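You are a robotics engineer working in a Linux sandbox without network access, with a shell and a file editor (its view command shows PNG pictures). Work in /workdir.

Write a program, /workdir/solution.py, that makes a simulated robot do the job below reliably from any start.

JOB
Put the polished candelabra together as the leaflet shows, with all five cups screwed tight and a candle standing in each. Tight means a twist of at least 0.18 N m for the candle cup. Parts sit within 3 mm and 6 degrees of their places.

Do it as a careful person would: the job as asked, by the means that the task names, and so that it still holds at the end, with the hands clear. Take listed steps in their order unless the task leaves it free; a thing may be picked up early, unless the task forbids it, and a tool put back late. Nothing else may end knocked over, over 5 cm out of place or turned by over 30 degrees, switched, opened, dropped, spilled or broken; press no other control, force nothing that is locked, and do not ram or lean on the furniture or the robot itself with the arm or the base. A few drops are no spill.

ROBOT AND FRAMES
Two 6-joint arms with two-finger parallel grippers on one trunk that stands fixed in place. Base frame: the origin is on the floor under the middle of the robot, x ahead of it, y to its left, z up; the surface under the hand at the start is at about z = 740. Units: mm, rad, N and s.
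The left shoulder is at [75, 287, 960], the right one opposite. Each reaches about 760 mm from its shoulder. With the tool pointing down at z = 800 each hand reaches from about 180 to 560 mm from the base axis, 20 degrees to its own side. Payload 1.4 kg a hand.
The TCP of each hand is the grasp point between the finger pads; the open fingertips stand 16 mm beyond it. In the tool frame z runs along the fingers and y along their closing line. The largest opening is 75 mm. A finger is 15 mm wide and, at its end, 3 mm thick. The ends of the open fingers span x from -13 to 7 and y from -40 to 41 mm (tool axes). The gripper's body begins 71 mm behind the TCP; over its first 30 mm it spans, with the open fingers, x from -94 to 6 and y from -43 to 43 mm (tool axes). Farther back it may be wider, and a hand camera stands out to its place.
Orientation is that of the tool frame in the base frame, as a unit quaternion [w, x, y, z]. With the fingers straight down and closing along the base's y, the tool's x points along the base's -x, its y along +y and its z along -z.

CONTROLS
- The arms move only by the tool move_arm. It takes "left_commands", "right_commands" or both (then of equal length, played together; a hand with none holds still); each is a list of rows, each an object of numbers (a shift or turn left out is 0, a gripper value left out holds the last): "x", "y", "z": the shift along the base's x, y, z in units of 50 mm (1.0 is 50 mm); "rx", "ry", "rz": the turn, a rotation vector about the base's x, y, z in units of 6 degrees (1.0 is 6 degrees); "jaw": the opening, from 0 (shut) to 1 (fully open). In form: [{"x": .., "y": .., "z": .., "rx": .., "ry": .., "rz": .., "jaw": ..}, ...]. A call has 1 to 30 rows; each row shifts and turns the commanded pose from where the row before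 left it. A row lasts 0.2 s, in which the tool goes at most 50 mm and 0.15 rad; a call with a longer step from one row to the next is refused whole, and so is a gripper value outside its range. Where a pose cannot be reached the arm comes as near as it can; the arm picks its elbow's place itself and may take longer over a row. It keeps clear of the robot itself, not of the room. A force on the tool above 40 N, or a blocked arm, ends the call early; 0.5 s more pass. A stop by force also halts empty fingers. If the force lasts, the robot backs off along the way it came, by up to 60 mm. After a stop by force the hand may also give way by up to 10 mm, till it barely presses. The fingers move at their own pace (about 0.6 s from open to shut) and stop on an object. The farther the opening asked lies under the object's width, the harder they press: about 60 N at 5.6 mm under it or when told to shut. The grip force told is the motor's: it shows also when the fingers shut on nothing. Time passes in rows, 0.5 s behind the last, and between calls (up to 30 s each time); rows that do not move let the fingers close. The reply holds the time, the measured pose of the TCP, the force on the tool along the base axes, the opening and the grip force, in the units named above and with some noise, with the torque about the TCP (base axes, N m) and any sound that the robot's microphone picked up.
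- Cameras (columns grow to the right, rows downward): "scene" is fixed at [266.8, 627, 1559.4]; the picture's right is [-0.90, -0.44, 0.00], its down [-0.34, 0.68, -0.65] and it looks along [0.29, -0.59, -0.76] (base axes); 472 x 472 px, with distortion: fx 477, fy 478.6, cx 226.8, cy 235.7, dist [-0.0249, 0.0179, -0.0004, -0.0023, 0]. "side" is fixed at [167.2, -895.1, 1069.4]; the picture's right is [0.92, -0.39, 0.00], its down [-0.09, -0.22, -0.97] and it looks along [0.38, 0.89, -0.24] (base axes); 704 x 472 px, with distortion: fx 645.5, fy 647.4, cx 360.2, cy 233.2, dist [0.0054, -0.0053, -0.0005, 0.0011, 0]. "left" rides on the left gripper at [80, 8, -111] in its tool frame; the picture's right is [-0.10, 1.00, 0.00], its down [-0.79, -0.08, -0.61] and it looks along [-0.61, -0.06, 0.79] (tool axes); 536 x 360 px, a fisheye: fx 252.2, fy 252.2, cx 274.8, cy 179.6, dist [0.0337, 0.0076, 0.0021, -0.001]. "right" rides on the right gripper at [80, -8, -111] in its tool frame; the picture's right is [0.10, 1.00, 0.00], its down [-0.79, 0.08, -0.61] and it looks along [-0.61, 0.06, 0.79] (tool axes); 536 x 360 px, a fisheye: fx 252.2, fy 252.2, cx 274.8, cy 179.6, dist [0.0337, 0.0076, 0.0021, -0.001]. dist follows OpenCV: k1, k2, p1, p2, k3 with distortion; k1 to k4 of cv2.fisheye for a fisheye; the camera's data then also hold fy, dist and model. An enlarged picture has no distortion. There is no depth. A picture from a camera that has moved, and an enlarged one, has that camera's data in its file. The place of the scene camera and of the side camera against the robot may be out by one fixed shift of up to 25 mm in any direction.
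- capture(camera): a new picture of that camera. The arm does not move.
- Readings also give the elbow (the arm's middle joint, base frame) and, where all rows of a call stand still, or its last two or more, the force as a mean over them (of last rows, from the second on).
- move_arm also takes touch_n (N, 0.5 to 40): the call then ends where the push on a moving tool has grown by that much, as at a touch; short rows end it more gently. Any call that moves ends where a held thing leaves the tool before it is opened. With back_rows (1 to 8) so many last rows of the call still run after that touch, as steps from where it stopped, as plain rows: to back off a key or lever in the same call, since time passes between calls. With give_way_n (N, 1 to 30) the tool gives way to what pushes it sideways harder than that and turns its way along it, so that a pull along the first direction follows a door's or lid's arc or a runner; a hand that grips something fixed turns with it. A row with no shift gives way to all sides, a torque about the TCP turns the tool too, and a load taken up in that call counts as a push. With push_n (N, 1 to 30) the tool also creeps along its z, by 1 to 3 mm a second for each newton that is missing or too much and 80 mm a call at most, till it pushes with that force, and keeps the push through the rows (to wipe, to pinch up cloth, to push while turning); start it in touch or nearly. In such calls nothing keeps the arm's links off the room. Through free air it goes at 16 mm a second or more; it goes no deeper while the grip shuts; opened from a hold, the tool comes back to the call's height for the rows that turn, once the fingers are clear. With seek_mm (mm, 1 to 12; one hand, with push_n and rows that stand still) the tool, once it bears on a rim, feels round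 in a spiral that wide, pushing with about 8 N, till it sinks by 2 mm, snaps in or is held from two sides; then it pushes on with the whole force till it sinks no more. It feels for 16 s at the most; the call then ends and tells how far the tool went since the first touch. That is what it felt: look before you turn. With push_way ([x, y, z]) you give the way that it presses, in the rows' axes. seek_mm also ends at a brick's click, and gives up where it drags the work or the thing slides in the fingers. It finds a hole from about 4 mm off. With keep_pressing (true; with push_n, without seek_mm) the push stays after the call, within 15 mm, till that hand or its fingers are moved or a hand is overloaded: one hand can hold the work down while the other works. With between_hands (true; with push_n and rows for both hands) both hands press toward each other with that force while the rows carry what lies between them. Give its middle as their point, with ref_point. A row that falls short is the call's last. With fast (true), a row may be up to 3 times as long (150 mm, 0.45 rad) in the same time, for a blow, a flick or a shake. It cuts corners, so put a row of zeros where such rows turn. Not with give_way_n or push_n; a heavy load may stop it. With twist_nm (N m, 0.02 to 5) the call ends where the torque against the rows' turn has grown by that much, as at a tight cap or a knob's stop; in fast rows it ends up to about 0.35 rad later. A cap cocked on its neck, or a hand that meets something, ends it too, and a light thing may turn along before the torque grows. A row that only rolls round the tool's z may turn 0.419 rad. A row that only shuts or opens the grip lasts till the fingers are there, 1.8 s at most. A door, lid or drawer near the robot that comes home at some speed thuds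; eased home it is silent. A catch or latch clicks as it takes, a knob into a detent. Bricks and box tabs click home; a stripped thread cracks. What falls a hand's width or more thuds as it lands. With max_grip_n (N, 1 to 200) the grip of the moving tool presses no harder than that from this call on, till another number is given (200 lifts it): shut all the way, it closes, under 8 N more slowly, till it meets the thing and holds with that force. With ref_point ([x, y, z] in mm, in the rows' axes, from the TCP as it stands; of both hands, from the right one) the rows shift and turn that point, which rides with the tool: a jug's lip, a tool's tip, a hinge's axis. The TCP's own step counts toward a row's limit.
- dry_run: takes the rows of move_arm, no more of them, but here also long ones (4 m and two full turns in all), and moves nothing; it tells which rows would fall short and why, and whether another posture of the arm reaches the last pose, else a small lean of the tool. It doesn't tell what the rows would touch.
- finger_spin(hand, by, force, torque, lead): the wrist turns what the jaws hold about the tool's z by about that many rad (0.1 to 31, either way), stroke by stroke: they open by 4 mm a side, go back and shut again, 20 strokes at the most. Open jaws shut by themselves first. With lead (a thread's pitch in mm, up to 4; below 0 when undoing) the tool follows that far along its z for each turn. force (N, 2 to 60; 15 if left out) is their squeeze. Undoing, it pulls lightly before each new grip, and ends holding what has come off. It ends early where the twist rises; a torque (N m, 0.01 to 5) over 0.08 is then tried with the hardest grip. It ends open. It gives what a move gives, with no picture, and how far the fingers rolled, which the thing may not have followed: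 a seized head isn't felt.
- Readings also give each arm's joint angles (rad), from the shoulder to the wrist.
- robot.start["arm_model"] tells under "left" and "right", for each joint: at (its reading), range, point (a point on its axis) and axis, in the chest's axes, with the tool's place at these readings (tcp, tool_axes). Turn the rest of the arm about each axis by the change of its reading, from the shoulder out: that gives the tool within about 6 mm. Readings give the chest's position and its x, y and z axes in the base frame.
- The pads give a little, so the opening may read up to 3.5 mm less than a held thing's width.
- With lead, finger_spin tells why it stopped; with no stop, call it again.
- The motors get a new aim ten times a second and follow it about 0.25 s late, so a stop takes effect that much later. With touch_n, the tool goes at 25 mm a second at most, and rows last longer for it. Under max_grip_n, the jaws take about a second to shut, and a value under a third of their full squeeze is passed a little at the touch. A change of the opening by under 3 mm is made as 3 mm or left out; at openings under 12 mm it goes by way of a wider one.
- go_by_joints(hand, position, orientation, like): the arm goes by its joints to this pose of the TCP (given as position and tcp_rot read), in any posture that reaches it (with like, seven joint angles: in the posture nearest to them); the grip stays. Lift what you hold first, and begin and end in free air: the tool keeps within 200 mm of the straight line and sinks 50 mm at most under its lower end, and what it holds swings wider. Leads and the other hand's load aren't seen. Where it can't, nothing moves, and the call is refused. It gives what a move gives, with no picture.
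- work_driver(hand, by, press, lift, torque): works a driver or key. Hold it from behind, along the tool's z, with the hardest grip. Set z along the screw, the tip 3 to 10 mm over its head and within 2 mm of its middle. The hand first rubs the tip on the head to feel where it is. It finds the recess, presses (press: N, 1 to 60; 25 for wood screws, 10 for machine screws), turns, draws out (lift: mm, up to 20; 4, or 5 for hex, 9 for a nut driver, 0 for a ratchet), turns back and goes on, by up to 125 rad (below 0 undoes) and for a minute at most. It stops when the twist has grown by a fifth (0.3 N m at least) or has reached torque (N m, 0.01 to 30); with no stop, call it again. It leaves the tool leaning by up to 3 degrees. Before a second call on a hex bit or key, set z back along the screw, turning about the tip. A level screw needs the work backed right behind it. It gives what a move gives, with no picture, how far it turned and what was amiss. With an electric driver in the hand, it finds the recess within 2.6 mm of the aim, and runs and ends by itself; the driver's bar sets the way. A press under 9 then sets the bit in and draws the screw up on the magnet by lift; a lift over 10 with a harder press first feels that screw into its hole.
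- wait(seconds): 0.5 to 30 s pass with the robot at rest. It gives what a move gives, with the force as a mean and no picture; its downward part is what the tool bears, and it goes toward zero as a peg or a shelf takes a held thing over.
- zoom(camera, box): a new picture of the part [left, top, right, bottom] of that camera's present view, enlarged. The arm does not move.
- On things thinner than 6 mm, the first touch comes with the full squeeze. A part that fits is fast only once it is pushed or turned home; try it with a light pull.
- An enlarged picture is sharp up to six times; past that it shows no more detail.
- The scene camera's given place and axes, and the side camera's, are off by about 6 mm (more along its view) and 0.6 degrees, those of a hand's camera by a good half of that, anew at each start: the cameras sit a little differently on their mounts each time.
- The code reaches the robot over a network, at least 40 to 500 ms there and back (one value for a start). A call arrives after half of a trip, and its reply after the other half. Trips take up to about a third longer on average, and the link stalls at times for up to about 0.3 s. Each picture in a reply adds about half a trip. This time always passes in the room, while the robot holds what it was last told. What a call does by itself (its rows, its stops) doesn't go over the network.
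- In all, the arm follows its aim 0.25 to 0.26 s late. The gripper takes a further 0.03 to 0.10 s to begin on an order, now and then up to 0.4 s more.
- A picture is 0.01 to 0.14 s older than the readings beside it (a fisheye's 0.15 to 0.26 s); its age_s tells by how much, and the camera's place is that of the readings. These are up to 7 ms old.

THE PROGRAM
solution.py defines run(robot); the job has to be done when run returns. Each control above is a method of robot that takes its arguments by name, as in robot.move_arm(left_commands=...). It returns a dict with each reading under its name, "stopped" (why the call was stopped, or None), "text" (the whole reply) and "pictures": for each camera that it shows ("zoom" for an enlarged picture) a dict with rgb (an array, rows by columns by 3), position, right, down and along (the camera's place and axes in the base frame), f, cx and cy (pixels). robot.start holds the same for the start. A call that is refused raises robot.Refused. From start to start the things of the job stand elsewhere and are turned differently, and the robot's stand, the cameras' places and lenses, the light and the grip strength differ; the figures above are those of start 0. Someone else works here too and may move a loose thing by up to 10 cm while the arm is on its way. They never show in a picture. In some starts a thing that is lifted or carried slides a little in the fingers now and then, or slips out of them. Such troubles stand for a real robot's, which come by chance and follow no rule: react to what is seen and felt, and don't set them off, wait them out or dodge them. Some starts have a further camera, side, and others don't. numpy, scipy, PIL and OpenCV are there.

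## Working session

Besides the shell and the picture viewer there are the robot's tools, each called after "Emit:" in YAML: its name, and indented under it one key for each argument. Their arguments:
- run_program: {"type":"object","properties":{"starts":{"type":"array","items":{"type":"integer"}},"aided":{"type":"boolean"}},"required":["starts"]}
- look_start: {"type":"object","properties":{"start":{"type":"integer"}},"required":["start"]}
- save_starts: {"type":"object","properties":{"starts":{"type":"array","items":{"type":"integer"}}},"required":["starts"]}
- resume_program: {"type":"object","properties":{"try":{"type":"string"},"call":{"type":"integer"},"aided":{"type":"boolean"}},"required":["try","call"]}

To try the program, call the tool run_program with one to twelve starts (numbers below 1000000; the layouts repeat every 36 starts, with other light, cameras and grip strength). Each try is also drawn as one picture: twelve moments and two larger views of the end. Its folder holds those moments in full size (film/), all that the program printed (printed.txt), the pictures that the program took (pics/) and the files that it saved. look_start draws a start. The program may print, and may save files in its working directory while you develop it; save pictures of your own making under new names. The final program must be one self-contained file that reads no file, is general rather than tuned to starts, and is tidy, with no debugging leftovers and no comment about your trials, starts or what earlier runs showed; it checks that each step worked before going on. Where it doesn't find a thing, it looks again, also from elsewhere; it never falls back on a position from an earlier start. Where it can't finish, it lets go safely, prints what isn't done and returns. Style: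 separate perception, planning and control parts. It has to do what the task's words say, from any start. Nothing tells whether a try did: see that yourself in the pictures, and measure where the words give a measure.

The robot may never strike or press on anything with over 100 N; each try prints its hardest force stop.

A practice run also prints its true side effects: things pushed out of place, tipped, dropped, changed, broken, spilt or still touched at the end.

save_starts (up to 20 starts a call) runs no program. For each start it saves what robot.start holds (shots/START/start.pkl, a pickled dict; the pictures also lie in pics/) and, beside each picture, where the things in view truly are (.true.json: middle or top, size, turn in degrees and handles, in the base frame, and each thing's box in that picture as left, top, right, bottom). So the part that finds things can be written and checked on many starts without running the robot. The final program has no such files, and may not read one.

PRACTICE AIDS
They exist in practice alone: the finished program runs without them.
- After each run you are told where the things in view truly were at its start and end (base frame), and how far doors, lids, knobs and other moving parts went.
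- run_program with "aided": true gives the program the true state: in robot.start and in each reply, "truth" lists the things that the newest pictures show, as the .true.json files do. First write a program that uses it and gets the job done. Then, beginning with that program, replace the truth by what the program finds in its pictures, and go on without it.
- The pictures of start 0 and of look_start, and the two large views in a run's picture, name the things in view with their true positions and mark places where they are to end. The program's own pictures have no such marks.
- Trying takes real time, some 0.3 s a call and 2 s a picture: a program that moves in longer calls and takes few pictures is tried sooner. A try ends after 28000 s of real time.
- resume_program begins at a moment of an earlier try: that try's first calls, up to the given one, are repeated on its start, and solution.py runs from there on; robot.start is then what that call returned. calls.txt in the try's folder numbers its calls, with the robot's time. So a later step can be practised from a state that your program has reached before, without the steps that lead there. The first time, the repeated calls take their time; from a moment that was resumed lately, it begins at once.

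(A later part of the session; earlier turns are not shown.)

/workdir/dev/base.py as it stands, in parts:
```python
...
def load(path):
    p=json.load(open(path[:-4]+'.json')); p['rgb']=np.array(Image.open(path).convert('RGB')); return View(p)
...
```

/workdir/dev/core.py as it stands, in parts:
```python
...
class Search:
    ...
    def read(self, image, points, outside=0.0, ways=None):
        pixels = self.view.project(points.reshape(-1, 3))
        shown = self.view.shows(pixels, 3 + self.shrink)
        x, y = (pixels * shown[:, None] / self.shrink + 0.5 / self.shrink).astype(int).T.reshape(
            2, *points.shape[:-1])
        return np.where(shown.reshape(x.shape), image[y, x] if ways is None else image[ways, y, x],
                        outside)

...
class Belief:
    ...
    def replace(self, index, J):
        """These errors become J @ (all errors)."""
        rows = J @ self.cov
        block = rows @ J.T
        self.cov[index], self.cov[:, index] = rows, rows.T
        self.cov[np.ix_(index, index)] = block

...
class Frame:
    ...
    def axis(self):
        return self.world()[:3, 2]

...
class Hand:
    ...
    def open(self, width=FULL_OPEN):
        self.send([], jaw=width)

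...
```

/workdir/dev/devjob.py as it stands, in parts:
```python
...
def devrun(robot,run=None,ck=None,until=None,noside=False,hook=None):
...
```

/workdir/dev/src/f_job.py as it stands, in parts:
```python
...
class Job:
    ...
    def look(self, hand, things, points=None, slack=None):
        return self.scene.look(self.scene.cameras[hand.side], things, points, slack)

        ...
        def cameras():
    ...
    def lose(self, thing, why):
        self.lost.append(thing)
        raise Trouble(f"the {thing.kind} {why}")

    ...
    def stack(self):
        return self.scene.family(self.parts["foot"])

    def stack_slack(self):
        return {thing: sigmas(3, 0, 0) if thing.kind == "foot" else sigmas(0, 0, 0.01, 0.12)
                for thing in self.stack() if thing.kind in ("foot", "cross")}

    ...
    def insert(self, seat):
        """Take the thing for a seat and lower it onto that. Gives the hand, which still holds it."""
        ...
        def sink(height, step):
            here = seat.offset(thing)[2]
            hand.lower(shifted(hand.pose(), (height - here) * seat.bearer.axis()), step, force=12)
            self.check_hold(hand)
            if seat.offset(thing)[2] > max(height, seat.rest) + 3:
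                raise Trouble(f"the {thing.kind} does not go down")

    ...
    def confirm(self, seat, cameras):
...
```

```bash
cd /workdir; cat dev/src/f_job.py
```

```text
# ======================================================================================
# The job
# ======================================================================================

TABLE_AREA = ((170, -650), (780, 520))
# Places to look at the table from, for the left hand: x, y, z, and yaw and pitch in degrees.
VIEWPOINTS = [(310, 250, 950, 0, 25), (320, 170, 950, -50, 15), (330, 330, 935, 25, 10)]
PARKING = (250, 420, 950, 0, 0)
ON_TABLE = sigmas(0.0, 0.02, 0.0002)
SLIDE_IN_FINGERS = np.array([4, 0.2, 4, 0.02, 0.12, 0.03])
TIGHT_ENOUGH, TIGHT_AIM = 0.24, 0.30


class Job:
    def __init__(self, robot):
        self.link, self.belief = Link(robot), Belief()
        self.hands = {side: Hand(self.link, self.belief, side) for side in ("left", "right")}
        self.scene = Scene(self.link, self.belief, self.hands)
        self.parts, self.lost = {}, []
        self.busy = None

    # ---- getting about

    def obstacles(self, *but):
        return Obstacles([t for t in self.scene.things if t not in but])

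    def station(self, hand, x, y, z, yaw, pitch):
        side = 1 if hand.side == "left" else -1
        return pose(tool_axes(side * yaw * DEG, pitch * DEG), (x, side * y, z))

    def travel(self, hand, goal, jaw=None):
        """Take a hand to a pose on a clear way, with the other hand out of the way."""
        if self.busy not in (None, hand):
            self.park()
        self.busy = hand
        way = route(hand, goal, self.obstacles(hand.held))
        if way is None:
            raise Trouble("there is no clear way")
        stop = hand.move(*way, jaw=jaw)
        self.check_hold(hand)
        if stop:
            raise Trouble(f"a move was {stop}")

    def park(self):
        if self.busy:
            self.travel(self.busy, self.station(self.busy, *PARKING))
        self.busy = None

    def back_off(self):
        """After trouble: let go of what is not carried, and rise till the hand is clear."""
        hand = self.busy
        if hand is None:
            return
        if not hand.held:
            hand.open(min(FULL_OPEN, max(hand.value("width") + 10, 40)))
        obstacles, top = self.obstacles(hand.held), hand.pose()
        for rise in np.arange(0, 180, 10)[:, None] * UP:
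            if reach(hand, [shifted(hand.pose(), rise)]) < 0.02:
                break
            top = shifted(hand.pose(), rise)
            if (obstacles.to_hand(top, hand.value("width")) > 15
                    and (not hand.held or obstacles.to_points(hand.held.cloud() + rise) > 12)):
                break
        hand.move(top, step=8)

    def attempt(self, step, *arguments):
        """Do a step; after trouble, back off and try it again."""
        for left in range(6, -1, -1):
            try:
                return step(*arguments)
            except Trouble:
                self.back_off()
                if not left:
                    raise

    # ---- looking

    def look(self, hand, things, points=None, slack=None):
        return self.scene.look(self.scene.cameras[hand.side], things, points, slack)

    def viewpoints(self, hand):
        """Move a hand to one place after another to look at the table from."""
        for viewpoint in VIEWPOINTS:
            self.travel(hand, self.station(hand, *viewpoint))
            yield self.scene.cameras[hand.side]

    def survey(self):
        """Find all things. Seeing them from several places also tells how each arm is off."""
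        wanted = {"right": ["tray"], "left": ["foot", "cross", "baluster", "collar", "sleeve"]}
        for side, kinds in wanted.items():
            hand = self.hands[side]
            self.look(hand, [hand.fingers])
            for camera in self.viewpoints(hand):
                self.discover(camera, kinds)
        self.park()
        kinds = wanted["right"] + wanted["left"]
        for camera in self.scene.fixed:
            self.discover(camera, kinds)
        missing = [kind for kind in kinds if kind not in self.parts]
        if missing:
            raise Trouble(f"cannot find the {', '.join(missing)}")

    def discover(self, camera, kinds):
        """Fit the known things to a new picture, and search it for the kinds still missing."""
        scene, view = self.scene, self.scene.picture(camera)
        if scene.things:
            scene.observe(camera, view, list(scene.things))
        for kind in kinds:
            if kind in self.parts:
                scene.look(camera, scene.family(self.parts[kind]))
                continue
            search = scene.search(camera, view, [], *TABLE_AREA)
            thing = scene.add(kind, None, pose(), ON_TABLE)
            if kind == "tray":
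                for row, (y, z) in TRAY_ROWS.items():
                    for x in TRAY_COLUMNS:
                        scene.add(row, thing, pose(at=(x, y, z)), sigmas(0.4, 0.05, 0.004))
            candidates = search.tray() if kind == "tray" else search.standing(kind)
            if scene.identify(camera, thing, candidates):
                self.parts[kind] = thing
            else:
                scene.remove(thing)

    def find_again(self, thing):
        """Search for a thing that is not where it was: nearby first, then from other places."""
        scene, centre = self.scene, thing.at()[:2]
        hand = self.busy or self.hands["left" if centre[1] > 0 else "right"]

        def cameras():
            for camera in [scene.cameras[hand.side]] + scene.fixed:
                yield camera, (centre - 150, centre + 150)
            for camera in self.viewpoints(hand):
                yield camera, TABLE_AREA
            self.park()
            for camera in scene.fixed:
                yield camera, TABLE_AREA

        for camera, area in cameras():
            search = scene.search(camera, scene.picture(camera), scene.family(thing), *area)
            if scene.identify(camera, thing, search.standing(thing.kind)):
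                self.lost.remove(thing)
                return
        raise Trouble(f"cannot find the {thing.kind}")

    def lose(self, thing, why):
        self.lost.append(thing)
        raise Trouble(f"the {thing.kind} {why}")

    def see(self, hand, thing, slack):
        fit = self.look(hand, [thing], slack={thing: slack})
        return fit is not None and fit.score > 0.45

    def stack(self):
        return self.scene.family(self.parts["foot"])

    def stack_slack(self):
        return {thing: sigmas(3, 0, 0) if thing.kind == "foot" else sigmas(0, 0, 0.01, 0.12)
                for thing in self.stack() if thing.kind in ("foot", "cross")}

    # ---- taking and setting down

    def check_hold(self, hand):
        thing = hand.held
        if thing and not hand.holds(thing.kind):
            hand.held = None
            thing.attach(None, pose(at=np.r_[thing.at()[:2], TABLE]), sigmas(30, 0.02, 0.0002))
            self.lose(thing, "has slipped out of the fingers")

    def close_on(self, hand, thing, force):
        hand.shut(force)
        if not hand.holds(thing.kind):
            raise Trouble(f"the fingers have missed the {thing.kind}")
        thing.hand_over(hand.fingers)
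        thing.set_offset(1, 0.0, 0.15)
        hand.held = thing

    def take(self, thing, seat):
        """Pick a thing up in a way that suits its seat. Gives the hand that holds it."""
        if self.busy and self.busy.held is thing:
            return self.busy
        plan = plan_take(self.hands.values(), thing, seat, self.obstacles(thing))
        if plan is None:
            raise Trouble(f"no hand can get at the {thing.kind}")
        (hand, hand.pitch, yaw), grip = plan, GRIPS[thing.kind]

        def over(height):
            return grip.tool(thing.at() + height * UP, yaw, hand.pitch)

        self.travel(hand, over(grip.hover), jaw=grip.opening)
        thing.loosen(sigmas(0.5, 0, 0))
        if not self.see(hand, thing, sigmas(5, 0, 0, 0.1 * (thing.kind == "cross"))):
            self.lose(thing, "is not where it was")
        hand.settle(over(grip.hover), within=2.5)
        hand.lower(over(2), step=5, force=20)
        if not self.see(hand, thing, sigmas(3, 0, 0)):
            self.lose(thing, "is not where it was")
        if hand.miss(over(2)) > 4:
            raise Trouble(f"the hand does not get down to the {thing.kind}")
        hand.settle(over(0), within=0.8)
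        self.close_on(hand, thing, grip.force)
        thing.loosen([0.4, 0.1, 0.3, 0.008, 0.015, 0.01])
        top = shifted(hand.pose(), grip.lift * UP)
        hand.move(top, step=10)
        self.check_hold(hand)
        hand.settle(top, within=2.5, tries=2)
        self.look_at_held(hand)
        return hand

    def look_at_held(self, hand):
        self.check_hold(hand)
        hand.held.loosen(SLIDE_IN_FINGERS / 20)
        if not self.see(hand, hand.held, SLIDE_IN_FINGERS):
            self.see(hand, hand.held, 3 * SLIDE_IN_FINGERS)

    def align(self, hand, seat):
        """Bring the held thing right over its seat. Gives the tool's pose for any height."""
        thing, stack = hand.held, self.stack()
        yaw = plan_put(hand, seat, hand.pitch, self.obstacles(thing))[1]
        if yaw is None:
            raise Trouble(f"the hand cannot get at the place of the {thing.kind}")

        def over(height):
            return hand.carrying(seat.point(height), seat.bearer.axis(), yaw)

        self.travel(hand, over(seat.entry + 18))
        self.look_at_held(hand)
        if not self.look(hand, stack, slack=self.stack_slack()):
            self.lose(stack[0], "is not where it was")
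        hand.move(over(seat.entry + 4), step=10)
        mouth = seat.point(seat.entry + HUB_BOTTOM * (thing.kind == "cross"))
        near = mouth + box((-25, 25), (-25, 25), (-25, 25))
        for camera in self.scene.fixed:
            self.scene.look(camera, [thing] + stack, near)
        for _ in range(5):
            self.check_hold(hand)
            self.look(hand, [thing] + stack, near, {thing: SLIDE_IN_FINGERS})
            if np.linalg.norm(seat.offset(thing)[:2]) < 0.6 and hand.miss(over(seat.entry + 3)) < 1.2:
                break
            hand.settle(over(seat.entry + 3), within=0.4, tries=3)
        return over

    def insert(self, seat):
        """Take the thing for a seat and lower it onto that. Gives the hand, which still holds it."""
        hand = self.take(self.thing_for(seat), seat)
        thing, over = hand.held, self.align(hand, seat)

        def sink(height, step):
            here = seat.offset(thing)[2]
            hand.lower(shifted(hand.pose(), (height - here) * seat.bearer.axis()), step, force=12)
            self.check_hold(hand)
            if seat.offset(thing)[2] > max(height, seat.rest) + 3:
                raise Trouble(f"the {thing.kind} does not go down")

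        if seat.entry > 30:
            sink(seat.entry - 20, 2.5)
            hand.lower(over(5), step=5, force=15)
        sink(seat.rest - 2, 2.5)
        return hand

    def thing_for(self, seat):
        """The thing that goes on a seat; anything lost is searched for first."""
        while self.lost:
            self.find_again(self.lost[0])
        if seat.thing is None:
            stack = self.stack()
            loose = [t for t in self.scene.things if t.kind == seat.kind and t not in stack]
            seat.thing = min(loose, key=lambda t: np.linalg.norm(t.at() - stack[0].at()))
        return seat.thing

    def leave_on(self, hand, seat, height=0.0):
        """From now on the held thing counts as resting on its seat."""
        thing, hand.held = hand.held, None
        yaw = heading(to_local(pose(seat.bearer.world()[:3, :3]), thing.world()[:3, 0]))
        thing.attach(seat.bearer, pose(turn(yaw * UP), seat.place + height * UP),
                     sigmas(0.3, 0.4, 0.006, 0.03 * (thing.kind == "cross")))
        for frame, sigma in self.stack_slack().items():
            frame.loosen(sigma / 10)

    def withdraw(self, hand, seat):
        """Open, rise clear of the thing on a seat, and see that it sits there."""
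        thing, grip = seat.thing, GRIPS[seat.kind]
        rise = seat.entry + 18 if seat.kind in STACK else grip.hover - 8
        hand.move(shifted(hand.pose(), rise * UP), step=20, jaw=grip.opening)
        self.confirm(seat, [self.scene.cameras[hand.side]] + self.scene.fixed)

    def confirm(self, seat, cameras):
        thing, stack = seat.thing, self.stack()
        slack = {**self.stack_slack(), thing: sigmas(1.5, 4, 0.06)}
        for camera in cameras:
            fit = self.scene.look(camera, stack, thing.centre() + 1.6 * (thing.cloud() - thing.centre()), slack)
            if (fit and fit.shows(thing) and np.linalg.norm(seat.offset(thing)) < 2.5
                    and angle_between(thing.axis(), UP) < 5 * DEG):
                return
        raise Trouble(f"the {thing.kind} does not sit in its place")

    # ---- the leaflet's steps

    def place_foot(self):
        """Stand the foot where both hands can work over it."""
        while self.lost:
            self.find_again(self.lost[0])
        foot, grip = self.parts["foot"], GRIPS["foot"]
        spot = work_spot(self.scene.things, [hand.frame.chain.root for hand in self.hands.values()])
        seat = Seat("foot", Frame(self.belief, None, pose(at=spot), STILL), (0, 0, 0), grip.hover - 18)
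        if not foot.parent and np.linalg.norm(foot.at() - spot) < 12:
            return
        hand = self.take(foot, seat)
        yaw = plan_put(hand, seat, hand.pitch, self.obstacles(foot))[1]
        self.travel(hand, hand.carrying(spot + 15 * UP, UP, yaw))
        self.look_at_held(hand)
        hand.settle(hand.carrying(spot + 5 * UP, UP, yaw), within=1.5)
        hand.move(shifted(hand.pose(), -12 * UP), step=2)
        hand.held = None
        foot.attach(None, pose(at=np.r_[foot.at()[:2], TABLE]), sigmas(3, 0.02, 0.0002))
        hand.open()
        hand.move(grip.tool(foot.at() + grip.hover * UP, yaw, grip.pitches[0]), step=20)
        if not self.see(hand, foot, sigmas(8, 0, 0)):
            self.lose(foot, "is not where it was put")

    def mount(self, seat):
        hand = self.insert(seat)
        self.leave_on(hand, seat)
        self.withdraw(hand, seat)

    def screw_on(self, seat):
        """Set a cup on its stud and turn it, stroke by stroke, till it is tight."""
        hand, grip = self.insert(seat), GRIPS["cup"]
        cup = hand.held
        pitch, low, high = plan_strokes(hand, seat, self.obstacles(cup))
        idle = [0.07]
        for _ in range(int(45 / max(high - low, 1))):
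            angle = min(0.0, low - hand.yaw())
            if not hand.move(*hand.arc(cup.at(), seat.bearer.axis(), angle), twist_nm=0.12):
                idle.append(hand.value("torque")[2])
            elif self.tighten(hand, seat, low, np.median(idle)):
                self.leave_on(hand, seat)
                return self.withdraw(hand, seat)
            self.leave_on(hand, seat, np.clip(seat.offset(cup)[2], 0, seat.rest + 1))
            hand.move(*hand.arc(cup.at(), seat.bearer.axis(), high - hand.yaw()), jaw=grip.opening)
            self.look(hand, self.stack(), cup.cloud(), self.stack_slack())
            hand.settle(grip.tool(cup.at(), high, pitch), within=1.0)
            self.close_on(hand, cup, grip.force)
        raise Trouble("a cup does not get tight")

    def tighten(self, hand, seat, low, idle):
        """Turn on in small steps, pressing so that the foot stays put, and read the twist.

        idle is what the wrist reads when the cup turns freely. Tells if the cup is tight.
        """
        hand.shut(45)
        twists = [0.0]
        while hand.yaw() > low and len(twists) < 14:
            goal = turned_about(hand.pose(), hand.held.at(), -0.07 * seat.bearer.axis())
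            hand.move(shifted(goal, -0.5 * UP))
            twists.append(hand.value("torque")[2] - idle)
            if min(twists[-2:]) > TIGHT_AIM:
                return True
            if len(twists) > 6 and max(twists[-3:]) < 0.08:
                return False
        return len(twists) > 10 and np.median(twists[-4:]) > TIGHT_ENOUGH

    def studs(self, kind, above, entry, rest=0.0):
        """Seats on the five studs: the middle one, then those of the arms, the farthest first."""
        foot, cross = self.parts["foot"], self.parts["cross"]
        arms = [Seat(kind, cross, ARM_RADIUS * flat(quarter) + (ARM_SEAT + above) * UP, entry, rest)
                for quarter in QUARTERS]
        root = self.hands["right"].frame.chain.root
        arms.sort(key=lambda seat: -np.linalg.norm(seat.point() - root))
        return [Seat(kind, foot, (STACK_TOP + above) * UP, entry, rest)] + arms

    def steps(self):
        """The steps in the leaflet's order: a name, a method and its arguments."""
        yield "finding the parts", self.survey
        yield "standing the foot", self.place_foot
        foot = self.parts["foot"]
        for kind, height in STACK.items():
            seat = Seat(kind, foot, height * UP, ROD_TOP - height)
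            if kind == "cross":
                seat.entry -= HUB_BOTTOM
                seat.yaw = cross_yaw(foot.at(), self.hands["right"].frame.chain.root)
            yield f"the {kind}", self.mount, seat
        stud = ARM_STUD_TOP - ARM_SEAT
        for k, seat in enumerate(self.studs("pan", 0, stud)):
            yield f"pan {k + 1} of 5", self.mount, seat
        # The middle cup comes first because it clamps the cross.
        cups = self.studs("cup", PAN_FLOOR, stud - PAN_FLOOR, rest=3.5)
        for k, seat in enumerate(cups):
            yield f"cup {k + 1} of 5", self.screw_on, seat
        candles = [Seat("candle", seat.thing, CUP_FLOOR * UP, CUP_RIM - CUP_FLOOR)
                   for seat in cups[1:] + cups[:1]]
        for k, seat in enumerate(candles):
            yield f"candle {k + 1} of 5", self.mount, seat
        yield "moving the hands clear", self.park


def run(robot):
    job = Job(robot)
    for name, *step in job.steps():
        try:
            job.attempt(*step)
        except Trouble as trouble:
            print(f"Not done: {name} and all that follows, because {trouble}.")
            return
    print("The candelabra is put together.")
```

```bash
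cd /workdir; cat dev/harness.py dev/devjob.py dev/build.py dev/sum.py dev/ov.py; cat solution.py; du -sh runs; df -h /workdir | tail -1; nproc
```

```text
"dev only: logging, overlays, checkpoints"
import core, pickle, os, time, cv2, numpy as np
from core import *
from PIL import Image
np.set_printoptions(precision=2,suppress=True,linewidth=200)
import sys
def quiet(): sys.stdout=open('log.txt','w',buffering=1)
S=dict(n=0,truth={},fits=0,draw=True,calls=[])
_call=core.Link.call
def call(self,name,**k):
    t0=time.time(); r=_call(self,name,**k); rt=S.setdefault('rt',{}).setdefault(name,[0,0]); rt[0]+=1; rt[1]+=time.time()-t0; S['n']+=1; S['clock']=r.get('clock',S.get('clock'))
    if 'truth' in r:
        S['truth']=r['truth']; old=S.setdefault('seen',{}); held=[h.held.kind for h in self.hands if h.held]
        for t in r['truth']:
            kd=t['name'].split()[-1]
            if kd in('pan','candle'): continue
            if kd in old and kd not in held and old[kd][1] and np.linalg.norm(np.subtract(t['centre'],old[kd][0]))>4: print(f"   [{S['n']}] TRUTH {kd} moved",old[kd][0],t['centre'],'tilt',t['tilt'])
            old[kd]=(t['centre'],kd not in held)
    S['calls'].append((S['n'],name,k,{a:b for a,b in r.items() if a not in('pictures','text')}))
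    if r.get('stopped'): print(f"   [{S['n']}] STOPPED:",r['stopped'].replace('; the commanded pose is now the measured one',''))
    extra=[l for l in r.get('text','').split('\n') if name not in('zoom','capture') and not l.startswith(('clock','left_','right_','chest','left joints','right joints','truth','stopped'))]
    if extra: print(f"   [{S['n']}] {name}:",' | '.join(extra)[:400])
    return r
core.Link.call=call
def overlay(fit):
    im=fit.view.rgb.copy()
    for p in fit.outlines(fit.y)[0]: cv2.circle(im,(int(p[0]*16),int(p[1]*16)),9,(0,255,255) if fit.score>core.Scene.GOOD else (255,0,255),-1,cv2.LINE_AA,4)
    return im
def report(fit,tag):
    S['fits']+=1; kinds=[t.kind for t in fit.things]; d=(fit.spread@fit.y).reshape(-1,6)[0]
    print(f"   [{S['n']}] {tag} {'+'.join(kinds) if len(kinds)<3 else kinds[0]+'+%d'%(len(kinds)-1)} f={fit.view.focal[0]:.0f} score {fit.score:.2f} n={int(fit.counts.sum())} chi={np.linalg.norm(fit.y):.1f} d={d[:3].round(1)} {np.degrees(d[3:]).round(1)}")
    if S['draw']:
        os.makedirs('ov',exist_ok=True); cv2.imwrite(f"ov/{S['n']:04d}_{S['fits']:04d}_{kinds[0]}.jpg",overlay(fit)[...,::-1],[cv2.IMWRITE_JPEG_QUALITY,88])
_solve=core.Fit.solve
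def solve(self,guesses=None):
    r=_solve(self,guesses); S.setdefault('recent',[]).append(self); del S['recent'][:-4]; return r
core.Fit.solve=solve
_accept=core.Scene.accept
def accept(self,camera,fit):
    rec=[f for f in S['recent'] if f.view is fit.view]
    report(fit,camera.name+(' SLIPPED(%.2f)'%rec[0].score if len(rec)>1 and fit is rec[-1] and not S.get('ident') else '')); return _accept(self,camera,fit)
core.Scene.accept=accept
_observe=core.Scene.observe
def observe(self,camera,view,things,slack=None):
    r=_observe(self,camera,view,things,slack)
    if r is None and view is not None: report(S['recent'][-1],camera.name+' MISS')
    return r
core.Scene.observe=observe
_identify=core.Scene.identify
def identify(self,camera,thing,cands):
    S['ident']=1; r=_identify(self,camera,thing,cands); S['ident']=0
    print(f"   [{S['n']}] identify {thing.kind} by {camera.name}:",r,[(round(float(w),2),T[:3,3].round().tolist()) for w,T in cands],'->',thing.at() if r else ''); return r
core.Scene.identify=identify
def truth(kind):
    return [(t['centre'],t['yaw'],t['tilt']) for t in S['truth'] if t['name'].endswith(kind)]
def checkpoint(obj,link,name):
    robot=link.robot; link.robot=None
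    pickle.dump((obj,S['n']),open(f'ck_{name}.pkl','wb')); link.robot=robot; print(f"== checkpoint {name} after call {S['n']} clock {S.get('clock')}",flush=True)
def restore(robot,run,name,link=lambda o:o.link):
    obj,n=pickle.load(open(f'/workdir/runs/{run}/ck_{name}.pkl','rb')); link(obj).robot=robot; S['n']=n; return obj
def dump(): pickle.dump(S['calls'],open('calls.pkl','wb'))
"dev: tracing and step checkpoints"
from harness import *
import traceback
def wrapm(cls,name,after):
    f=getattr(cls,name)
    def g(self,*a,**k):
        r=f(self,*a,**k); after(self,r,*a,**k); return r
    setattr(cls,name,g)
def P(*a): print(f"  [{S['n']}]",*a)
wrapm(Job,'take',lambda j,h,thing,seat:P('took',thing.kind,h.side,'pitch %.0f'%np.degrees(h.pitch),'w',h.value('width'),'in hand',thing.local[:3,3],'axis',np.degrees(thing.axis()[:2])))
wrapm(Job,'align',lambda j,r,h,seat:P('aligned',seat.offset(h.held)-seat.entry*UP,'doubt',np.sqrt(np.diag(j.scene.doubt(h.held,seat.bearer,h.held.at())))[:3],'in hand',h.held.local[:3,3]))
wrapm(Job,'insert',lambda j,h,seat:P('inserted',seat.offset(h.held),np.degrees(h.held.axis()[:2]),'F',h.value('wrist_force')))
wrapm(Job,'confirm',lambda j,r,seat,*a:P('confirmed',seat.kind,seat.offset(seat.thing),'cross yaw %.0f'%np.degrees(heading(j.parts['cross'].world()[:3,0])),'foot',j.parts['foot'].at()[:2]))
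_t=Job.tighten
def tighten(self,hand,seat,low,idle):
    n=len(S['calls']); y=hand.yaw(); r=_t(self,hand,seat,low,idle)
    P('TIGHTEN',r,'idle %.2f'%idle,'h %.1f'%seat.offset(hand.held)[2],'turn %.0f'%np.degrees(y-hand.yaw()),[c[3][hand.side+'_torque'][2] for c in S['calls'][n:] if c[1]=='move_arm'],'side',seat.offset(hand.held)[:2]); return r
Job.tighten=tighten
wrapm(Job,'close_on',lambda j,r,h,thing,f:thing.kind=='cup' and P('gripped cup z %.1f'%thing.at()[2],thing.local[:3,3]))
_ps=core.plan_strokes
def ps(*a):
    r=_ps(*a); P('strokes',np.degrees(r)); return r
core.plan_strokes=ps
_b=Job.back_off
def back_off(self):
    P('TROUBLE',repr(sys.exc_info()[1])); return _b(self)
Job.back_off=back_off
_studs=Job.studs
def studs(self,kind,*a,**k):
    c=self.__dict__.setdefault('dev_studs',{})
    if kind not in c: c[kind]=_studs(self,kind,*a,**k)
    return c[kind]
Job.studs=studs
def devrun(robot,run=None,ck=None,until=None,noside=False,hook=None):
    quiet(); t0=time.time(); c0=time.process_time(); out='done'
    if run: job=restore(robot,run,ck)
    else:
        job=Job(robot); job.dev_done=[]
        if noside: job.scene.fixed=[c for c in job.scene.fixed if c.name!='side']
    if hook: hook(job)
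    try:
        for name,*step in job.steps():
            if name in job.dev_done: continue
            print(f"STEP {name}")
            job.attempt(*step); job.dev_done.append(name)
            tag=name.replace(' of 5','').replace('the ','').replace(' ','')
            checkpoint(job,job.link,tag)
            if tag==until: break
    except Trouble as e: out=f'GAVE UP at {name}: {e}'
    except Exception: out=f'CRASH at {name}'; traceback.print_exc(file=sys.stdout)
    dump(); print('END',out,'real %.0f cpu %.0f'%(time.time()-t0,time.process_time()-c0),{k:(v[0],round(v[1])) for k,v in S['rt'].items()})
    print(out,file=sys.__stdout__)
import glob,sys
src=''.join(open(f).read() for f in sorted(glob.glob('/workdir/dev/src/*.py')))
open('/workdir/dev/core.py','w').write(src.rstrip()+'\n')
if 'final' in sys.argv: open('/workdir/solution.py','w').write(src.rstrip()+'\n')
import sys,glob,re
pat=sys.argv[1] if len(sys.argv)>1 else sorted(glob.glob('/workdir/runs/*'))[-1].split('/')[-1][:3]
keys=sys.argv[2] if len(sys.argv)>2 else 'TROUBLE|END|SLIPPED|TRUTH|Traceback|Error|heard|sound|thud|crack'
for d in sorted(glob.glob(f'/workdir/runs/{pat}*')):
    print('##',d.split('/')[-1]); step=''
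    for l in open(d+'/log.txt'):
        if l.startswith('STEP'): step=l[5:].strip()
        elif re.search(keys,l): print('  ',step,'|',l.strip()[:210])
import sys,glob; sys.path.insert(0,'/workdir/dev')
from base import sheet
from PIL import Image,ImageDraw
run=glob.glob(f'/workdir/runs/{sys.argv[1]}*')[0]; a,b=int(sys.argv[2]),int(sys.argv[3]); sc=float(sys.argv[4]) if len(sys.argv)>4 else 0.7
fs=[f for f in sorted(glob.glob(run+'/ov/*.jpg')) if a<=int(f.split('/')[-1][:4])<=b]
ims=[]
for f in fs[:24]:
    i=Image.open(f); i=i.resize((int(i.width*sc),int(i.height*sc)),Image.LANCZOS); ImageDraw.Draw(i).text((3,3),f.split('/')[-1][:-4],fill=(255,255,0)); ims.append(i)
sheet(ims,min(len(ims),int(1550//ims[0].width)),'/tmp/ov.png')
import sys; sys.path.insert(0,'/workdir/dev')
from devjob import *
def run(robot): devrun(robot)
1.4G	runs
/dev/vda        252G  3.0G   79G   4% /
2
```

```bash
cd /workdir; python3 dev/sum.py 018 'TROUBLE|END|TRUTH' ; grep -n -B14 -A3 "does not go down" runs/018_start1/log.txt | cut -c1-200 | head -60; ls runs/018_start1
```

```text
## 018_start0
   the baluster | [121] TROUBLE Trouble('the baluster does not go down')
   pan 2 of 5 | [226] TROUBLE Trouble('the foot is not where it was')
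   pan 2 of 5 | [237] TROUBLE Trouble('the foot is not where it was')
   pan 2 of 5 | [247] TROUBLE Trouble('the foot is not where it was')
   pan 2 of 5 | [257] TROUBLE Trouble('the foot is not where it was')
   pan 2 of 5 | [267] TROUBLE Trouble('the foot is not where it was')
   pan 2 of 5 | [277] TROUBLE Trouble('the foot is not where it was')
   pan 2 of 5 | [287] TROUBLE Trouble('the foot is not where it was')
   pan 2 of 5 | END GAVE UP at pan 2 of 5: the foot is not where it was real 424 cpu 66 {'zoom': (135, 99), 'move_arm': (127, 217), 'capture': (26, 18)}
## 018_start1
   the sleeve | [177] TROUBLE Trouble('the sleeve does not go down')
   candle 1 of 5 | [653] TROUBLE Trouble('the foot is not where it was')
   candle 1 of 5 | [659] TROUBLE Trouble('the foot is not where it was')
   candle 1 of 5 | [666] TROUBLE Trouble('the foot is not where it was')
   candle 1 of 5 | [672] TROUBLE Trouble('the foot is not where it was')
   candle 1 of 5 | [679] TROUBLE Trouble('the foot is not where it was')
   candle 1 of 5 | [685] TROUBLE Trouble('the foot is not where it was')
   candle 1 of 5 | [691] TROUBLE Trouble('the foot is not where it was')
   candle 1 of 5 | END GAVE UP at candle 1 of 5: the foot is not where it was real 2301 cpu 127 {'zoom': (237, 202), 'move_arm': (435, 1933), 'capture': (20, 18)}
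## 018_start2
   the sleeve | [182] TROUBLE Trouble('the sleeve does not go down')
   candle 1 of 5 | [688] TROUBLE Trouble('the foot is not where it was')
   candle 1 of 5 | [696] TROUBLE Trouble('the foot is not where it was')
   candle 1 of 5 | [705] TROUBLE Trouble('the foot is not where it was')
   candle 1 of 5 | [713] TROUBLE Trouble('the foot is not where it was')
   candle 1 of 5 | [721] TROUBLE Trouble('the foot is not where it was')
   candle 1 of 5 | [729] TROUBLE Trouble('the foot is not where it was')
   candle 1 of 5 | [737] TROUBLE Trouble('the foot is not where it was')
   candle 1 of 5 | END GAVE UP at candle 1 of 5: the foot is not where it was real 2116 cpu 129 {'zoom': (250, 173), 'move_arm': (468, 1780), 'capture': (20, 13)}
## 018_start3
   the cross | [169] TROUBLE Trouble('the cross does not go down')
   candle 1 of 5 | [712] TROUBLE Trouble('the foot is not where it was')
   candle 1 of 5 | [718] TROUBLE Trouble('the foot is not where it was')
   candle 1 of 5 | [724] TROUBLE Trouble('the foot is not where it was')
   candle 1 of 5 | [730] TROUBLE Trouble('the foot is not where it was')
   candle 1 of 5 | [736] TROUBLE Trouble('the foot is not where it was')
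   candle 1 of 5 | [742] TROUBLE Trouble('the foot is not where it was')
   candle 1 of 5 | [748] TROUBLE Trouble('the foot is not where it was')
   candle 1 of 5 | END GAVE UP at candle 1 of 5: the foot is not where it was real 2210 cpu 128 {'zoom': (249, 180), 'move_arm': (480, 1866), 'capture': (20, 14)}
105-== checkpoint cross after call 155 clock 268.8
106-STEP the sleeve
107-   [157] left sleeve f=1514 score 0.73 n=373 chi=1.3 d=[ 0.8 -0.5 -0.3] [-0.1 -0.1 -0. ]
108-   [159] left sleeve f=1331 score 0.68 n=383 chi=1.2 d=[0.1 0.4 0.1] [ 0.1 -0.1  0. ]
109-   [163] left sleeve f=1264 score 0.73 n=277 chi=0.7 d=[ 0.4 -0.1  0.1] [0.1 0.1 0. ]
110-  [163] took sleeve left pitch 0 w 22.5 in hand [ 1.31  0.01 22.71] axis [ 0.07 -0.09]
111-   [165] left sleeve f=1293 score 0.71 n=278 chi=0.4 d=[-0.   0.   0.1] [-0.1 -0.1 -0. ]
112-   [166] left foot+3 f=479 score 0.67 n=733 chi=1.3 d=[ 0.8 -0.4 -0.1] [-0. -0.  0.]
113-   [168] scene sleeve+4 f=2880 score 0.70 n=674 chi=2.2 d=[0.2 1.2 0.6] [-0.2 -0.  -0. ]
114-   [169] side sleeve+4 f=3652 score 0.62 n=791 chi=0.8 d=[ 0.2  0.  -0. ] [0. 0. 0.]
115-   [170] left sleeve+4 f=801 score 0.65 n=877 chi=2.4 d=[ 0.  -0.1 -0.1] [ 0. -0. -0.]
116-   [174] left sleeve+4 f=773 score 0.66 n=867 chi=1.7 d=[ 0.  -0.  -0.1] [-0. -0. -0.]
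117-   [176] left sleeve+4 f=780 score 0.66 n=874 chi=0.8 d=[ 0.  -0.  -0.1] [0. 0. 0.]
118-  [176] aligned [-0.32 -0.31  2.37] doubt [0.15 0.19 0.28] in hand [ 1.36  0.   22.65]
119:  [177] TROUBLE Trouble('the sleeve does not go down')
120-  [178] took sleeve left pitch 0 w 22.5 in hand [ 1.36  0.   22.65] axis [-0.09  0.32]
121-   [180] left sleeve f=1305 score 0.73 n=278 chi=0.3 d=[0. 0. 0.] [ 0.  0. -0.]
122-   [181] left foot+3 f=464 score 0.65 n=686 chi=1.9 d=[ 1.   0.4 -0.1] [-0.  -0.1  0.1]
calls.pkl
calls.txt
ck_baluster.pkl
ck_collar.pkl
ck_cross.pkl
ck_cup1.pkl
ck_cup2.pkl
ck_cup3.pkl
ck_cup4.pkl
ck_cup5.pkl
ck_findingparts.pkl
ck_pan1.pkl
ck_pan2.pkl
ck_pan3.pkl
ck_pan4.pkl
ck_pan5.pkl
ck_sleeve.pkl
ck_standingfoot.pkl
film
film.png
log.txt
ov
pics
printed.txt
solution.py
```

```bash
cd /workdir; cat > /tmp/c.py <<'E'
import pickle,sys,numpy as np
np.set_printoptions(precision=2,suppress=True,linewidth=200)
run,a,b=sys.argv[1],int(sys.argv[2]),int(sys.argv[3])
C=pickle.load(open(f'/workdir/runs/{run}/calls.pkl','rb'))
for n,name,k,r in C:
    if a<=n<=b and name=='move_arm':
        side='left' if 'left_commands' in k else 'right'
        rows=k[side+'_commands']
        tot=np.array([[q.get(x,0) for x in ('x','y','z','rx','ry','rz')] for q in rows]).sum(0)*[50,50,50,6,6,6]
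        print(n,side[0],len(rows),tot,{x:y for x,y in k.items() if 'commands' not in x},'t',r['clock'],r[side+'_position'],'F',r[side+'_wrist_force'],'w',r[side+'_width'],r['stopped'])
E
cp /tmp/c.py dev/calls.py; python3 dev/calls.py 018_start1 171 192; python3 dev/calls.py 018_start0 116 135;  python3 dev/calls.py 018_start3 166 182
```

```text
171 l 3 [ 3.18 -1.88 -1.47 -0.38 -0.18  0.11] {} t 295.6 [279.4, -7.2, 925.7] F [-2.4, 3.2, -0.7] w 22.5 None
172 l 3 [-0.2   0.84 -0.88 -0.15 -0.02  0.19] {} t 297.0 [279.8, -7.0, 924.6] F [1.1, -1.8, 0.2] w 22.5 None
173 l 3 [-1.    0.49  0.22 -0.18  0.14 -0.03] {} t 298.4 [278.9, -5.2, 923.3] F [3.4, -4.5, -0.5] w 22.5 None
175 l 3 [-0.35 -1.81  1.62 -0.05 -0.27 -0.25] {} t 300.5 [278.2, -7.2, 924.3] F [0.5, -0.3, -1.4] w 22.5 None
177 l 13 [ -0.16  -0.67 -22.4   -0.    -0.    -0.  ] {'touch_n': 12} t 304.7 [278.2, -8.8, 906.8] F [1.6, -3.1, 6.0] w 22.5 None
178 l 8 [ 0.66  1.21 30.03 -0.   -0.    0.09] {} t 307.1 [279.8, -8.7, 931.9] F [-0.3, 0.6, -2.4] w 22.5 None
179 l 6 [-0.24  3.29  7.72  0.11  0.17 10.21] {} t 309.2 [279.6, -4.8, 939.3] F [0.0, -1.8, -1.1] w 22.5 None
182 l 6 [  0.49  -0.53 -13.75   0.36   0.03   0.63] {} t 312.4 [279.3, -4.2, 927.9] F [0.3, -0.6, 0.7] w 22.5 None
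186 l 3 [ 0.12 -2.33 -3.74 -0.03  0.12 -0.04] {} t 315.6 [279.7, -6.0, 923.5] F [-0.6, 1.2, -0.3] w 22.5 None
188 l 13 [ -0.67  -1.01 -22.4   -0.     0.    -0.1 ] {'touch_n': 12} t 319.8 [279.4, -7.2, 902.3] F [-0.1, 0.6, 0.6] w 22.5 None
189 l 9 [ -0.95  -0.41 -23.18   0.     0.18  -0.21] {'touch_n': 15} t 322.4 [278.5, -7.8, 878.6] F [0.8, 0.0, 0.7] w 22.5 None
190 l 7 [-0.05 -0.19 -6.43 -0.01 -0.    0.  ] {'touch_n': 12} t 324.6 [278.4, -7.8, 873.7] F [0.0, 1.1, 3.5] w 22.5 None
191 l 9 [ 1.46  2.6  65.09  0.   -0.    0.2 ] {} t 327.8 [280.7, -6.7, 936.0] F [0.5, -0.6, -1.9] w 38.5 None
117 l 3 [-1.91 -2.48 -1.78 -0.43 -0.29 -0.24] {} t 164.3 [283.7, 2.9, 918.6] F [-1.8, 3.3, -2.7] w 40.2 None
118 l 3 [-1.43 -0.41  0.63 -0.11 -0.29  0.33] {} t 165.5 [280.7, 2.2, 917.8] F [2.6, -3.6, -1.8] w 40.2 None
119 l 3 [ 2.54  1.01  1.43 -0.22 -0.06  0.49] {} t 166.7 [283.2, 3.1, 918.8] F [0.1, 0.4, -4.8] w 40.2 None
121 l 13 [ -0.26  -0.2  -22.44   0.     0.    -0.02] {'touch_n': 12} t 170.2 [283.7, 3.2, 899.4] F [0.5, -0.1, -1.3] w 40.2 None
122 l 8 [ 0.19  0.17 30.   -0.01  0.    0.  ] {} t 172.4 [283.3, 3.2, 925.2] F [-0.4, -0.5, -5.1] w 40.2 None
123 l 3 [ 0.14 -0.13  9.13  0.21  0.38  0.1 ] {} t 173.7 [283.3, 3.3, 934.7] F [-0.1, 0.4, -3.9] w 40.2 None
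126 l 6 [ -0.41  -0.47 -14.16  -0.17   0.3    0.06] {} t 175.9 [283.1, 3.0, 924.7] F [0.1, 0.4, -0.7] w 40.2 None
130 l 3 [-0.52 -0.41 -5.46 -0.04  0.05 -0.  ] {} t 177.8 [283.1, 2.8, 919.0] F [-0.7, 0.1, -0.4] w 40.2 None
132 l 14 [ -0.66  -0.49 -22.8    0.     0.    -0.09] {'touch_n': 12} t 181.1 [283.8, 2.1, 901.8] F [-2.6, 4.3, -0.4] w 40.2 stopped in row 12 (left hand): the force on the tool changed by as much as was asked; the commanded pose now lies on the row's line, as far along as the tool got
133 l 2 [0. 0. 0. 0. 0. 0.] {} t 182.1 [283.1, 3.1, 900.8] F [0.2, -1.5, -1.5] w 40.2 None
134 l 6 [-0.11 -0.38 -4.61 -0.21  0.17  0.11] {'touch_n': 12} t 183.9 [282.6, 2.8, 896.3] F [0.3, 0.6, -2.2] w 40.2 None
135 l 22 [ -0.92  -0.86 -86.08   0.01   0.    -0.16] {'touch_n': 15} t 188.9 [281.6, 2.2, 810.3] F [-0.5, 2.2, -1.6] w 40.2 None
166 l 14 [ -0.1   -0.13 -23.54   0.    -0.     0.  ] {'touch_n': 12} t 233.4 [273.8, -17.2, 904.0] F [1.2, -3.7, 2.9] w 28.7 stopped in row 12 (left hand): the force on the tool changed by as much as was asked; the commanded pose now lies on the row's line, as far along as the tool got
167 l 2 [0. 0. 0. 0. 0. 0.] {} t 234.4 [273.9, -17.5, 903.9] F [-1.7, 2.1, 0.6] w 28.7 None
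168 l 7 [-1.18 -2.46 -6.03 -0.07 -0.03  0.01] {'touch_n': 12} t 236.1 [273.1, -17.7, 903.7] F [-0.3, 0.5, 1.5] w 28.7 stopped in row 5 (left hand): the force on the tool changed by as much as was asked; the commanded pose now lies on the row's line, as far along as the tool got
169 l 2 [0. 0. 0. 0. 0. 0.] {} t 237.1 [273.1, -17.9, 903.6] F [-2.8, 3.9, 0.1] w 28.7 None
170 l 8 [ 0.29  0.29 30.03 -0.   -0.    0.03] {} t 239.3 [274.3, -19.9, 930.3] F [0.1, 1.5, -5.8] w 28.7 None
171 l 3 [-1.56  0.31  5.59  0.21  0.   -0.05] {} t 240.5 [273.3, -19.3, 934.7] F [0.8, -1.3, -4.9] w 28.7 None
174 l 6 [ -1.07  -0.97 -12.81   0.04  -0.05   0.11] {} t 242.9 [272.0, -18.2, 924.5] F [1.2, -1.1, -1.9] w 28.7 None
178 l 3 [ 1.13 -1.72 -3.81  0.02 -0.03  0.16] {} t 245.1 [272.8, -20.0, 921.1] F [-0.4, 2.1, -3.6] w 28.7 None
180 l 14 [  0.72   0.37 -23.51   0.    -0.     0.15] {'touch_n': 12} t 248.9 [273.1, -20.0, 898.7] F [-0.2, 0.4, -1.9] w 28.7 None
181 l 14 [  0.63   0.64 -45.12   0.01   0.02   0.1 ] {'touch_n': 15} t 252.3 [273.6, -20.0, 852.9] F [-0.7, -0.4, -1.8] w 28.7 None
182 l 7 [-1.37 -0.94 -6.26  0.    0.01 -0.24] {'touch_n': 12} t 254.3 [271.9, -19.9, 848.5] F [-2.2, 3.3, 2.9] w 28.7 None
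```

```bash
cd /workdir; for s in 0 1 2 3; do echo "## $s"; grep -E "identify" runs/018_start$s/log.txt | head -7 | sed -E 's/\[\(.*\)\] ->/->/' | cut -c1-120; python3 - <<E
import json,glob
T={}
for f in glob.glob('/workdir/shots/$s/pics/*.true.json'):
    d=json.load(open(f))
    for t in (d if isinstance(d,list) else d.get('things',d.get('truth',[]))): T[t['name']]=t['centre']
print({k.split()[-1]:v for k,v in T.items()})
E
done; cat runs/018_start1/calls.txt | sed -n '1,5p;640,655p' | cut -c1-150
```

```text
## 0
   [5] identify tray by right: True -> [ 468.97 -259.94  740.  ]
   [16] identify foot by left: True -> [556.59  33.92 740.  ]
   [17] identify cross by left: True -> [573.77 286.22 740.  ]
   [19] identify baluster by left: True -> [418.39 247.41 740.  ]
   [21] identify collar by left: True -> [335.1  114.05 740.  ]
   [22] identify sleeve by left: True -> [361.76 265.48 740.  ]
   [230] identify foot by right: False -> 
{'foot': [560.0, 41.0, 816.0], 'collar': [337.0, 119.0, 750.0], 'baluster': [418.0, 253.0, 761.0], 'sleeve': [361.0, 270.0, 757.0], 'cross': [573.0, 294.0, 765.0], 'pan': [527.0, -370.0, 762.0], 'candle': [597.0, -342.0, 793.0], 'cup': [359.0, -158.0, 768.0]}
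## 1
   [5] identify tray by right: True -> [ 557.27 -259.05  740.  ]
   [16] identify foot by left: True -> [465.27  48.01 740.  ]
   [17] identify cross by left: True -> [571.37 307.4  740.  ]
   [19] identify baluster by left: True -> [328.03 146.9  740.  ]
   [21] identify collar by left: True -> [392.96 192.1  740.  ]
   [22] identify sleeve by left: True -> [349.53 276.72 740.  ]
   [655] identify foot by right: False [] -> 
{'foot': [468.0, 48.0, 816.0], 'collar': [395.0, 192.0, 750.0], 'baluster': [331.0, 147.0, 761.0], 'sleeve': [352.0, 277.0, 757.0], 'cross': [574.0, 307.0, 765.0], 'pan': [574.0, -396.0, 762.0], 'candle': [648.0, -387.0, 793.0], 'cup': [469.0, -147.0, 768.0]}
## 2
   [4] identify tray by right: True -> [ 497.71 -199.86  740.  ]
   [16] identify foot by left: True -> [571.76  58.95 740.  ]
   [17] identify cross by left: True -> [615.28 283.66 740.  ]
   [18] identify baluster by left: True -> [366.   210.29 740.  ]
   [19] identify collar by left: True -> [440.62 182.67 740.  ]
   [20] identify sleeve by left: True -> [419.13 326.29 740.  ]
   [691] identify foot by right: False -> 
{'foot': [572.0, 58.0, 816.0], 'collar': [441.0, 182.0, 750.0], 'baluster': [366.0, 210.0, 761.0], 'sleeve': [419.0, 326.0, 757.0], 'cross': [616.0, 283.0, 765.0], 'pan': [484.0, -330.0, 762.0], 'candle': [559.0, -335.0, 793.0], 'cup': [425.0, -66.0, 768.0]}
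## 3
   [5] identify tray by right: True -> [ 521.48 -230.26  740.  ]
   [16] identify foot by left: True -> [503.09  47.5  740.  ]
   [17] identify cross by left: True -> [579.93 295.83 740.  ]
   [18] identify baluster by left: True -> [305.46 178.62 740.  ]
   [20] identify collar by left: True -> [376.18  50.41 740.  ]
   [21] identify sleeve by left: True -> [398.59 194.23 740.  ]
   [714] identify foot by right: False [] -> 
{'foot': [511.0, 49.0, 816.0], 'collar': [384.0, 51.0, 750.0], 'baluster': [312.0, 179.0, 761.0], 'sleeve': [405.0, 195.0, 757.0], 'cross': [585.0, 298.0, 765.0], 'pan': [484.0, -350.0, 762.0], 'candle': [554.0, -376.0, 793.0], 'cup': [502.0, -80.0, 768.0]}
1 0.2 s zoom
2 3.8 s move_arm
3 4.1 s capture
4 7.1 s zoom
5 7.8 s zoom
640 1389.0 s move_arm
641 1390.4 s move_arm
642 1392.0 s move_arm
643 1392.3 s zoom
644 1399.8 s move_arm
645 1400.0 s zoom
646 1404.0 s move_arm
647 1404.3 s zoom
648 1406.0 s move_arm
649 1408.4 s move_arm
650 1410.6 s move_arm
651 1410.9 s zoom
652 1415.8 s move_arm
653 1416.1 s zoom
654 1417.7 s move_arm
655 1418.0 s capture
```

```bash
cd /workdir; python3 - <<'E'
import re
p='dev/src/f_job.py'; s=open(p).read()
s=s.replace('''    def viewpoints(self, hand):
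''','''    def cameras(self, hand):
        return [self.scene.cameras[hand.side]] + self.scene.fixed

    def viewpoints(self, hand):
''')
s=s.replace('''            for camera in [scene.cameras[hand.side]] + scene.fixed:
                yield camera, (centre''','''            for camera in self.cameras(hand):
                yield camera, (centre''')
s=s.replace('''        if not self.look(hand, stack, slack=self.stack_slack()):
            self.lose(stack[0], "is not where it was")
''','''        if not any(self.scene.look(camera, stack, slack=self.stack_slack())
                   for camera in self.cameras(hand)):
            self.lose(stack[0], "is not where it was")
''')
s=s.replace("self.confirm(seat, [self.scene.cameras[hand.side]] + self.scene.fixed)","self.confirm(seat, self.cameras(hand))")
s=s.replace('''        def sink(height, step):
''','''        def sink(height, short):
''').replace("(height - here) * seat.bearer.axis()), step, force=12)","(height - here) * seat.bearer.axis()), 2.5, force=12)").replace("max(height, seat.rest) + 3:","height + short:")
s=s.replace("sink(seat.entry - 20, 2.5)","sink(seat.entry - 25, short=7)").replace("sink(seat.rest - 2, 2.5)","sink(seat.rest - 2, short=5)")
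open(p,'w').write(s)
E
python3 dev/build.py; cat > solution.py <<'E'
import sys; sys.path.insert(0,'/workdir/dev')
from devjob import *
def run(robot): devrun(robot,'018_start1','cup5')
E
grep "checkpoint cup5" runs/018_start1/log.txt
```

```text
== checkpoint cup5 after call 643 clock 1392.0
```

Emit:
resume_program:
  try: "018_start1"
  call: 643

```text
start 1: the program ran to its end; ended at 1740 s after 200 calls; force stops 0; side effects: none; picture: runs/019_start1/film.png
truly, at the start (base frame, mm): candelabra foot middle [468.0, 48.0, 816.0], turned -75.0 degrees; brass collar middle [395.0, 192.0, 750.0], turned -98.0 degrees; brass baluster middle [331.0, 147.0, 761.0], turned -112.0 degrees; brass sleeve middle [352.0, 277.0, 757.0], turned -57.0 degrees; brass arm cross middle [574.0, 307.0, 765.0], turned -44.0 degrees; drip pan middle [544.0, -138.0, 762.0], turned -83.0 degrees; red candle middle [618.0, -129.0, 793.0], turned -83.0 degrees; drip pan middle [551.0, -202.0, 762.0], turned -83.0 degrees; red candle middle [626.0, -194.0, 793.0], turned -83.0 degrees; drip pan middle [559.0, -267.0, 762.0], turned -83.0 degrees; red candle middle [633.0, -258.0, 793.0], turned -83.0 degrees; drip pan middle [566.0, -331.0, 762.0], turned -83.0 degrees; red candle middle [641.0, -323.0, 793.0], turned -83.0 degrees; drip pan middle [574.0, -396.0, 762.0], turned -83.0 degrees; red candle middle [648.0, -387.0, 793.0], turned -83.0 degrees; candle cup middle [469.0, -147.0, 768.0], turned -83.0 degrees
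truly, at the end (base frame, mm): candelabra foot middle [279.0, -2.0, 816.0], turned -98.0 degrees; brass collar middle [279.0, -1.0, 772.0], turned 157.0 degrees; brass baluster middle [279.0, -2.0, 803.0], turned -54.0 degrees; brass sleeve middle [279.0, -2.0, 863.0], turned -98.0 degrees; brass arm cross middle [279.0, -2.0, 830.0], turned -140.0 degrees; drip pan middle [280.0, -2.0, 884.0], turned -120.0 degrees; red candle middle [344.0, 53.0, 902.0], turned -52.0 degrees; drip pan middle [344.0, 53.0, 846.0], turned -1.0 degrees; red candle middle [224.0, 63.0, 902.0], turned -27.0 degrees; drip pan middle [225.0, 63.0, 846.0], turned -22.0 degrees; red candle middle [334.0, -67.0, 902.0], turned -56.0 degrees; drip pan middle [334.0, -66.0, 846.0], turned 9.0 degrees; red candle middle [214.0, -57.0, 902.0], turned -24.0 degrees; drip pan middle [215.0, -56.0, 846.0], turned 3.0 degrees; red candle middle [279.0, -2.0, 940.0], turned -23.0 degrees; candle cup middle [279.0, -2.0, 901.0], turned -82.0 degrees
done
```

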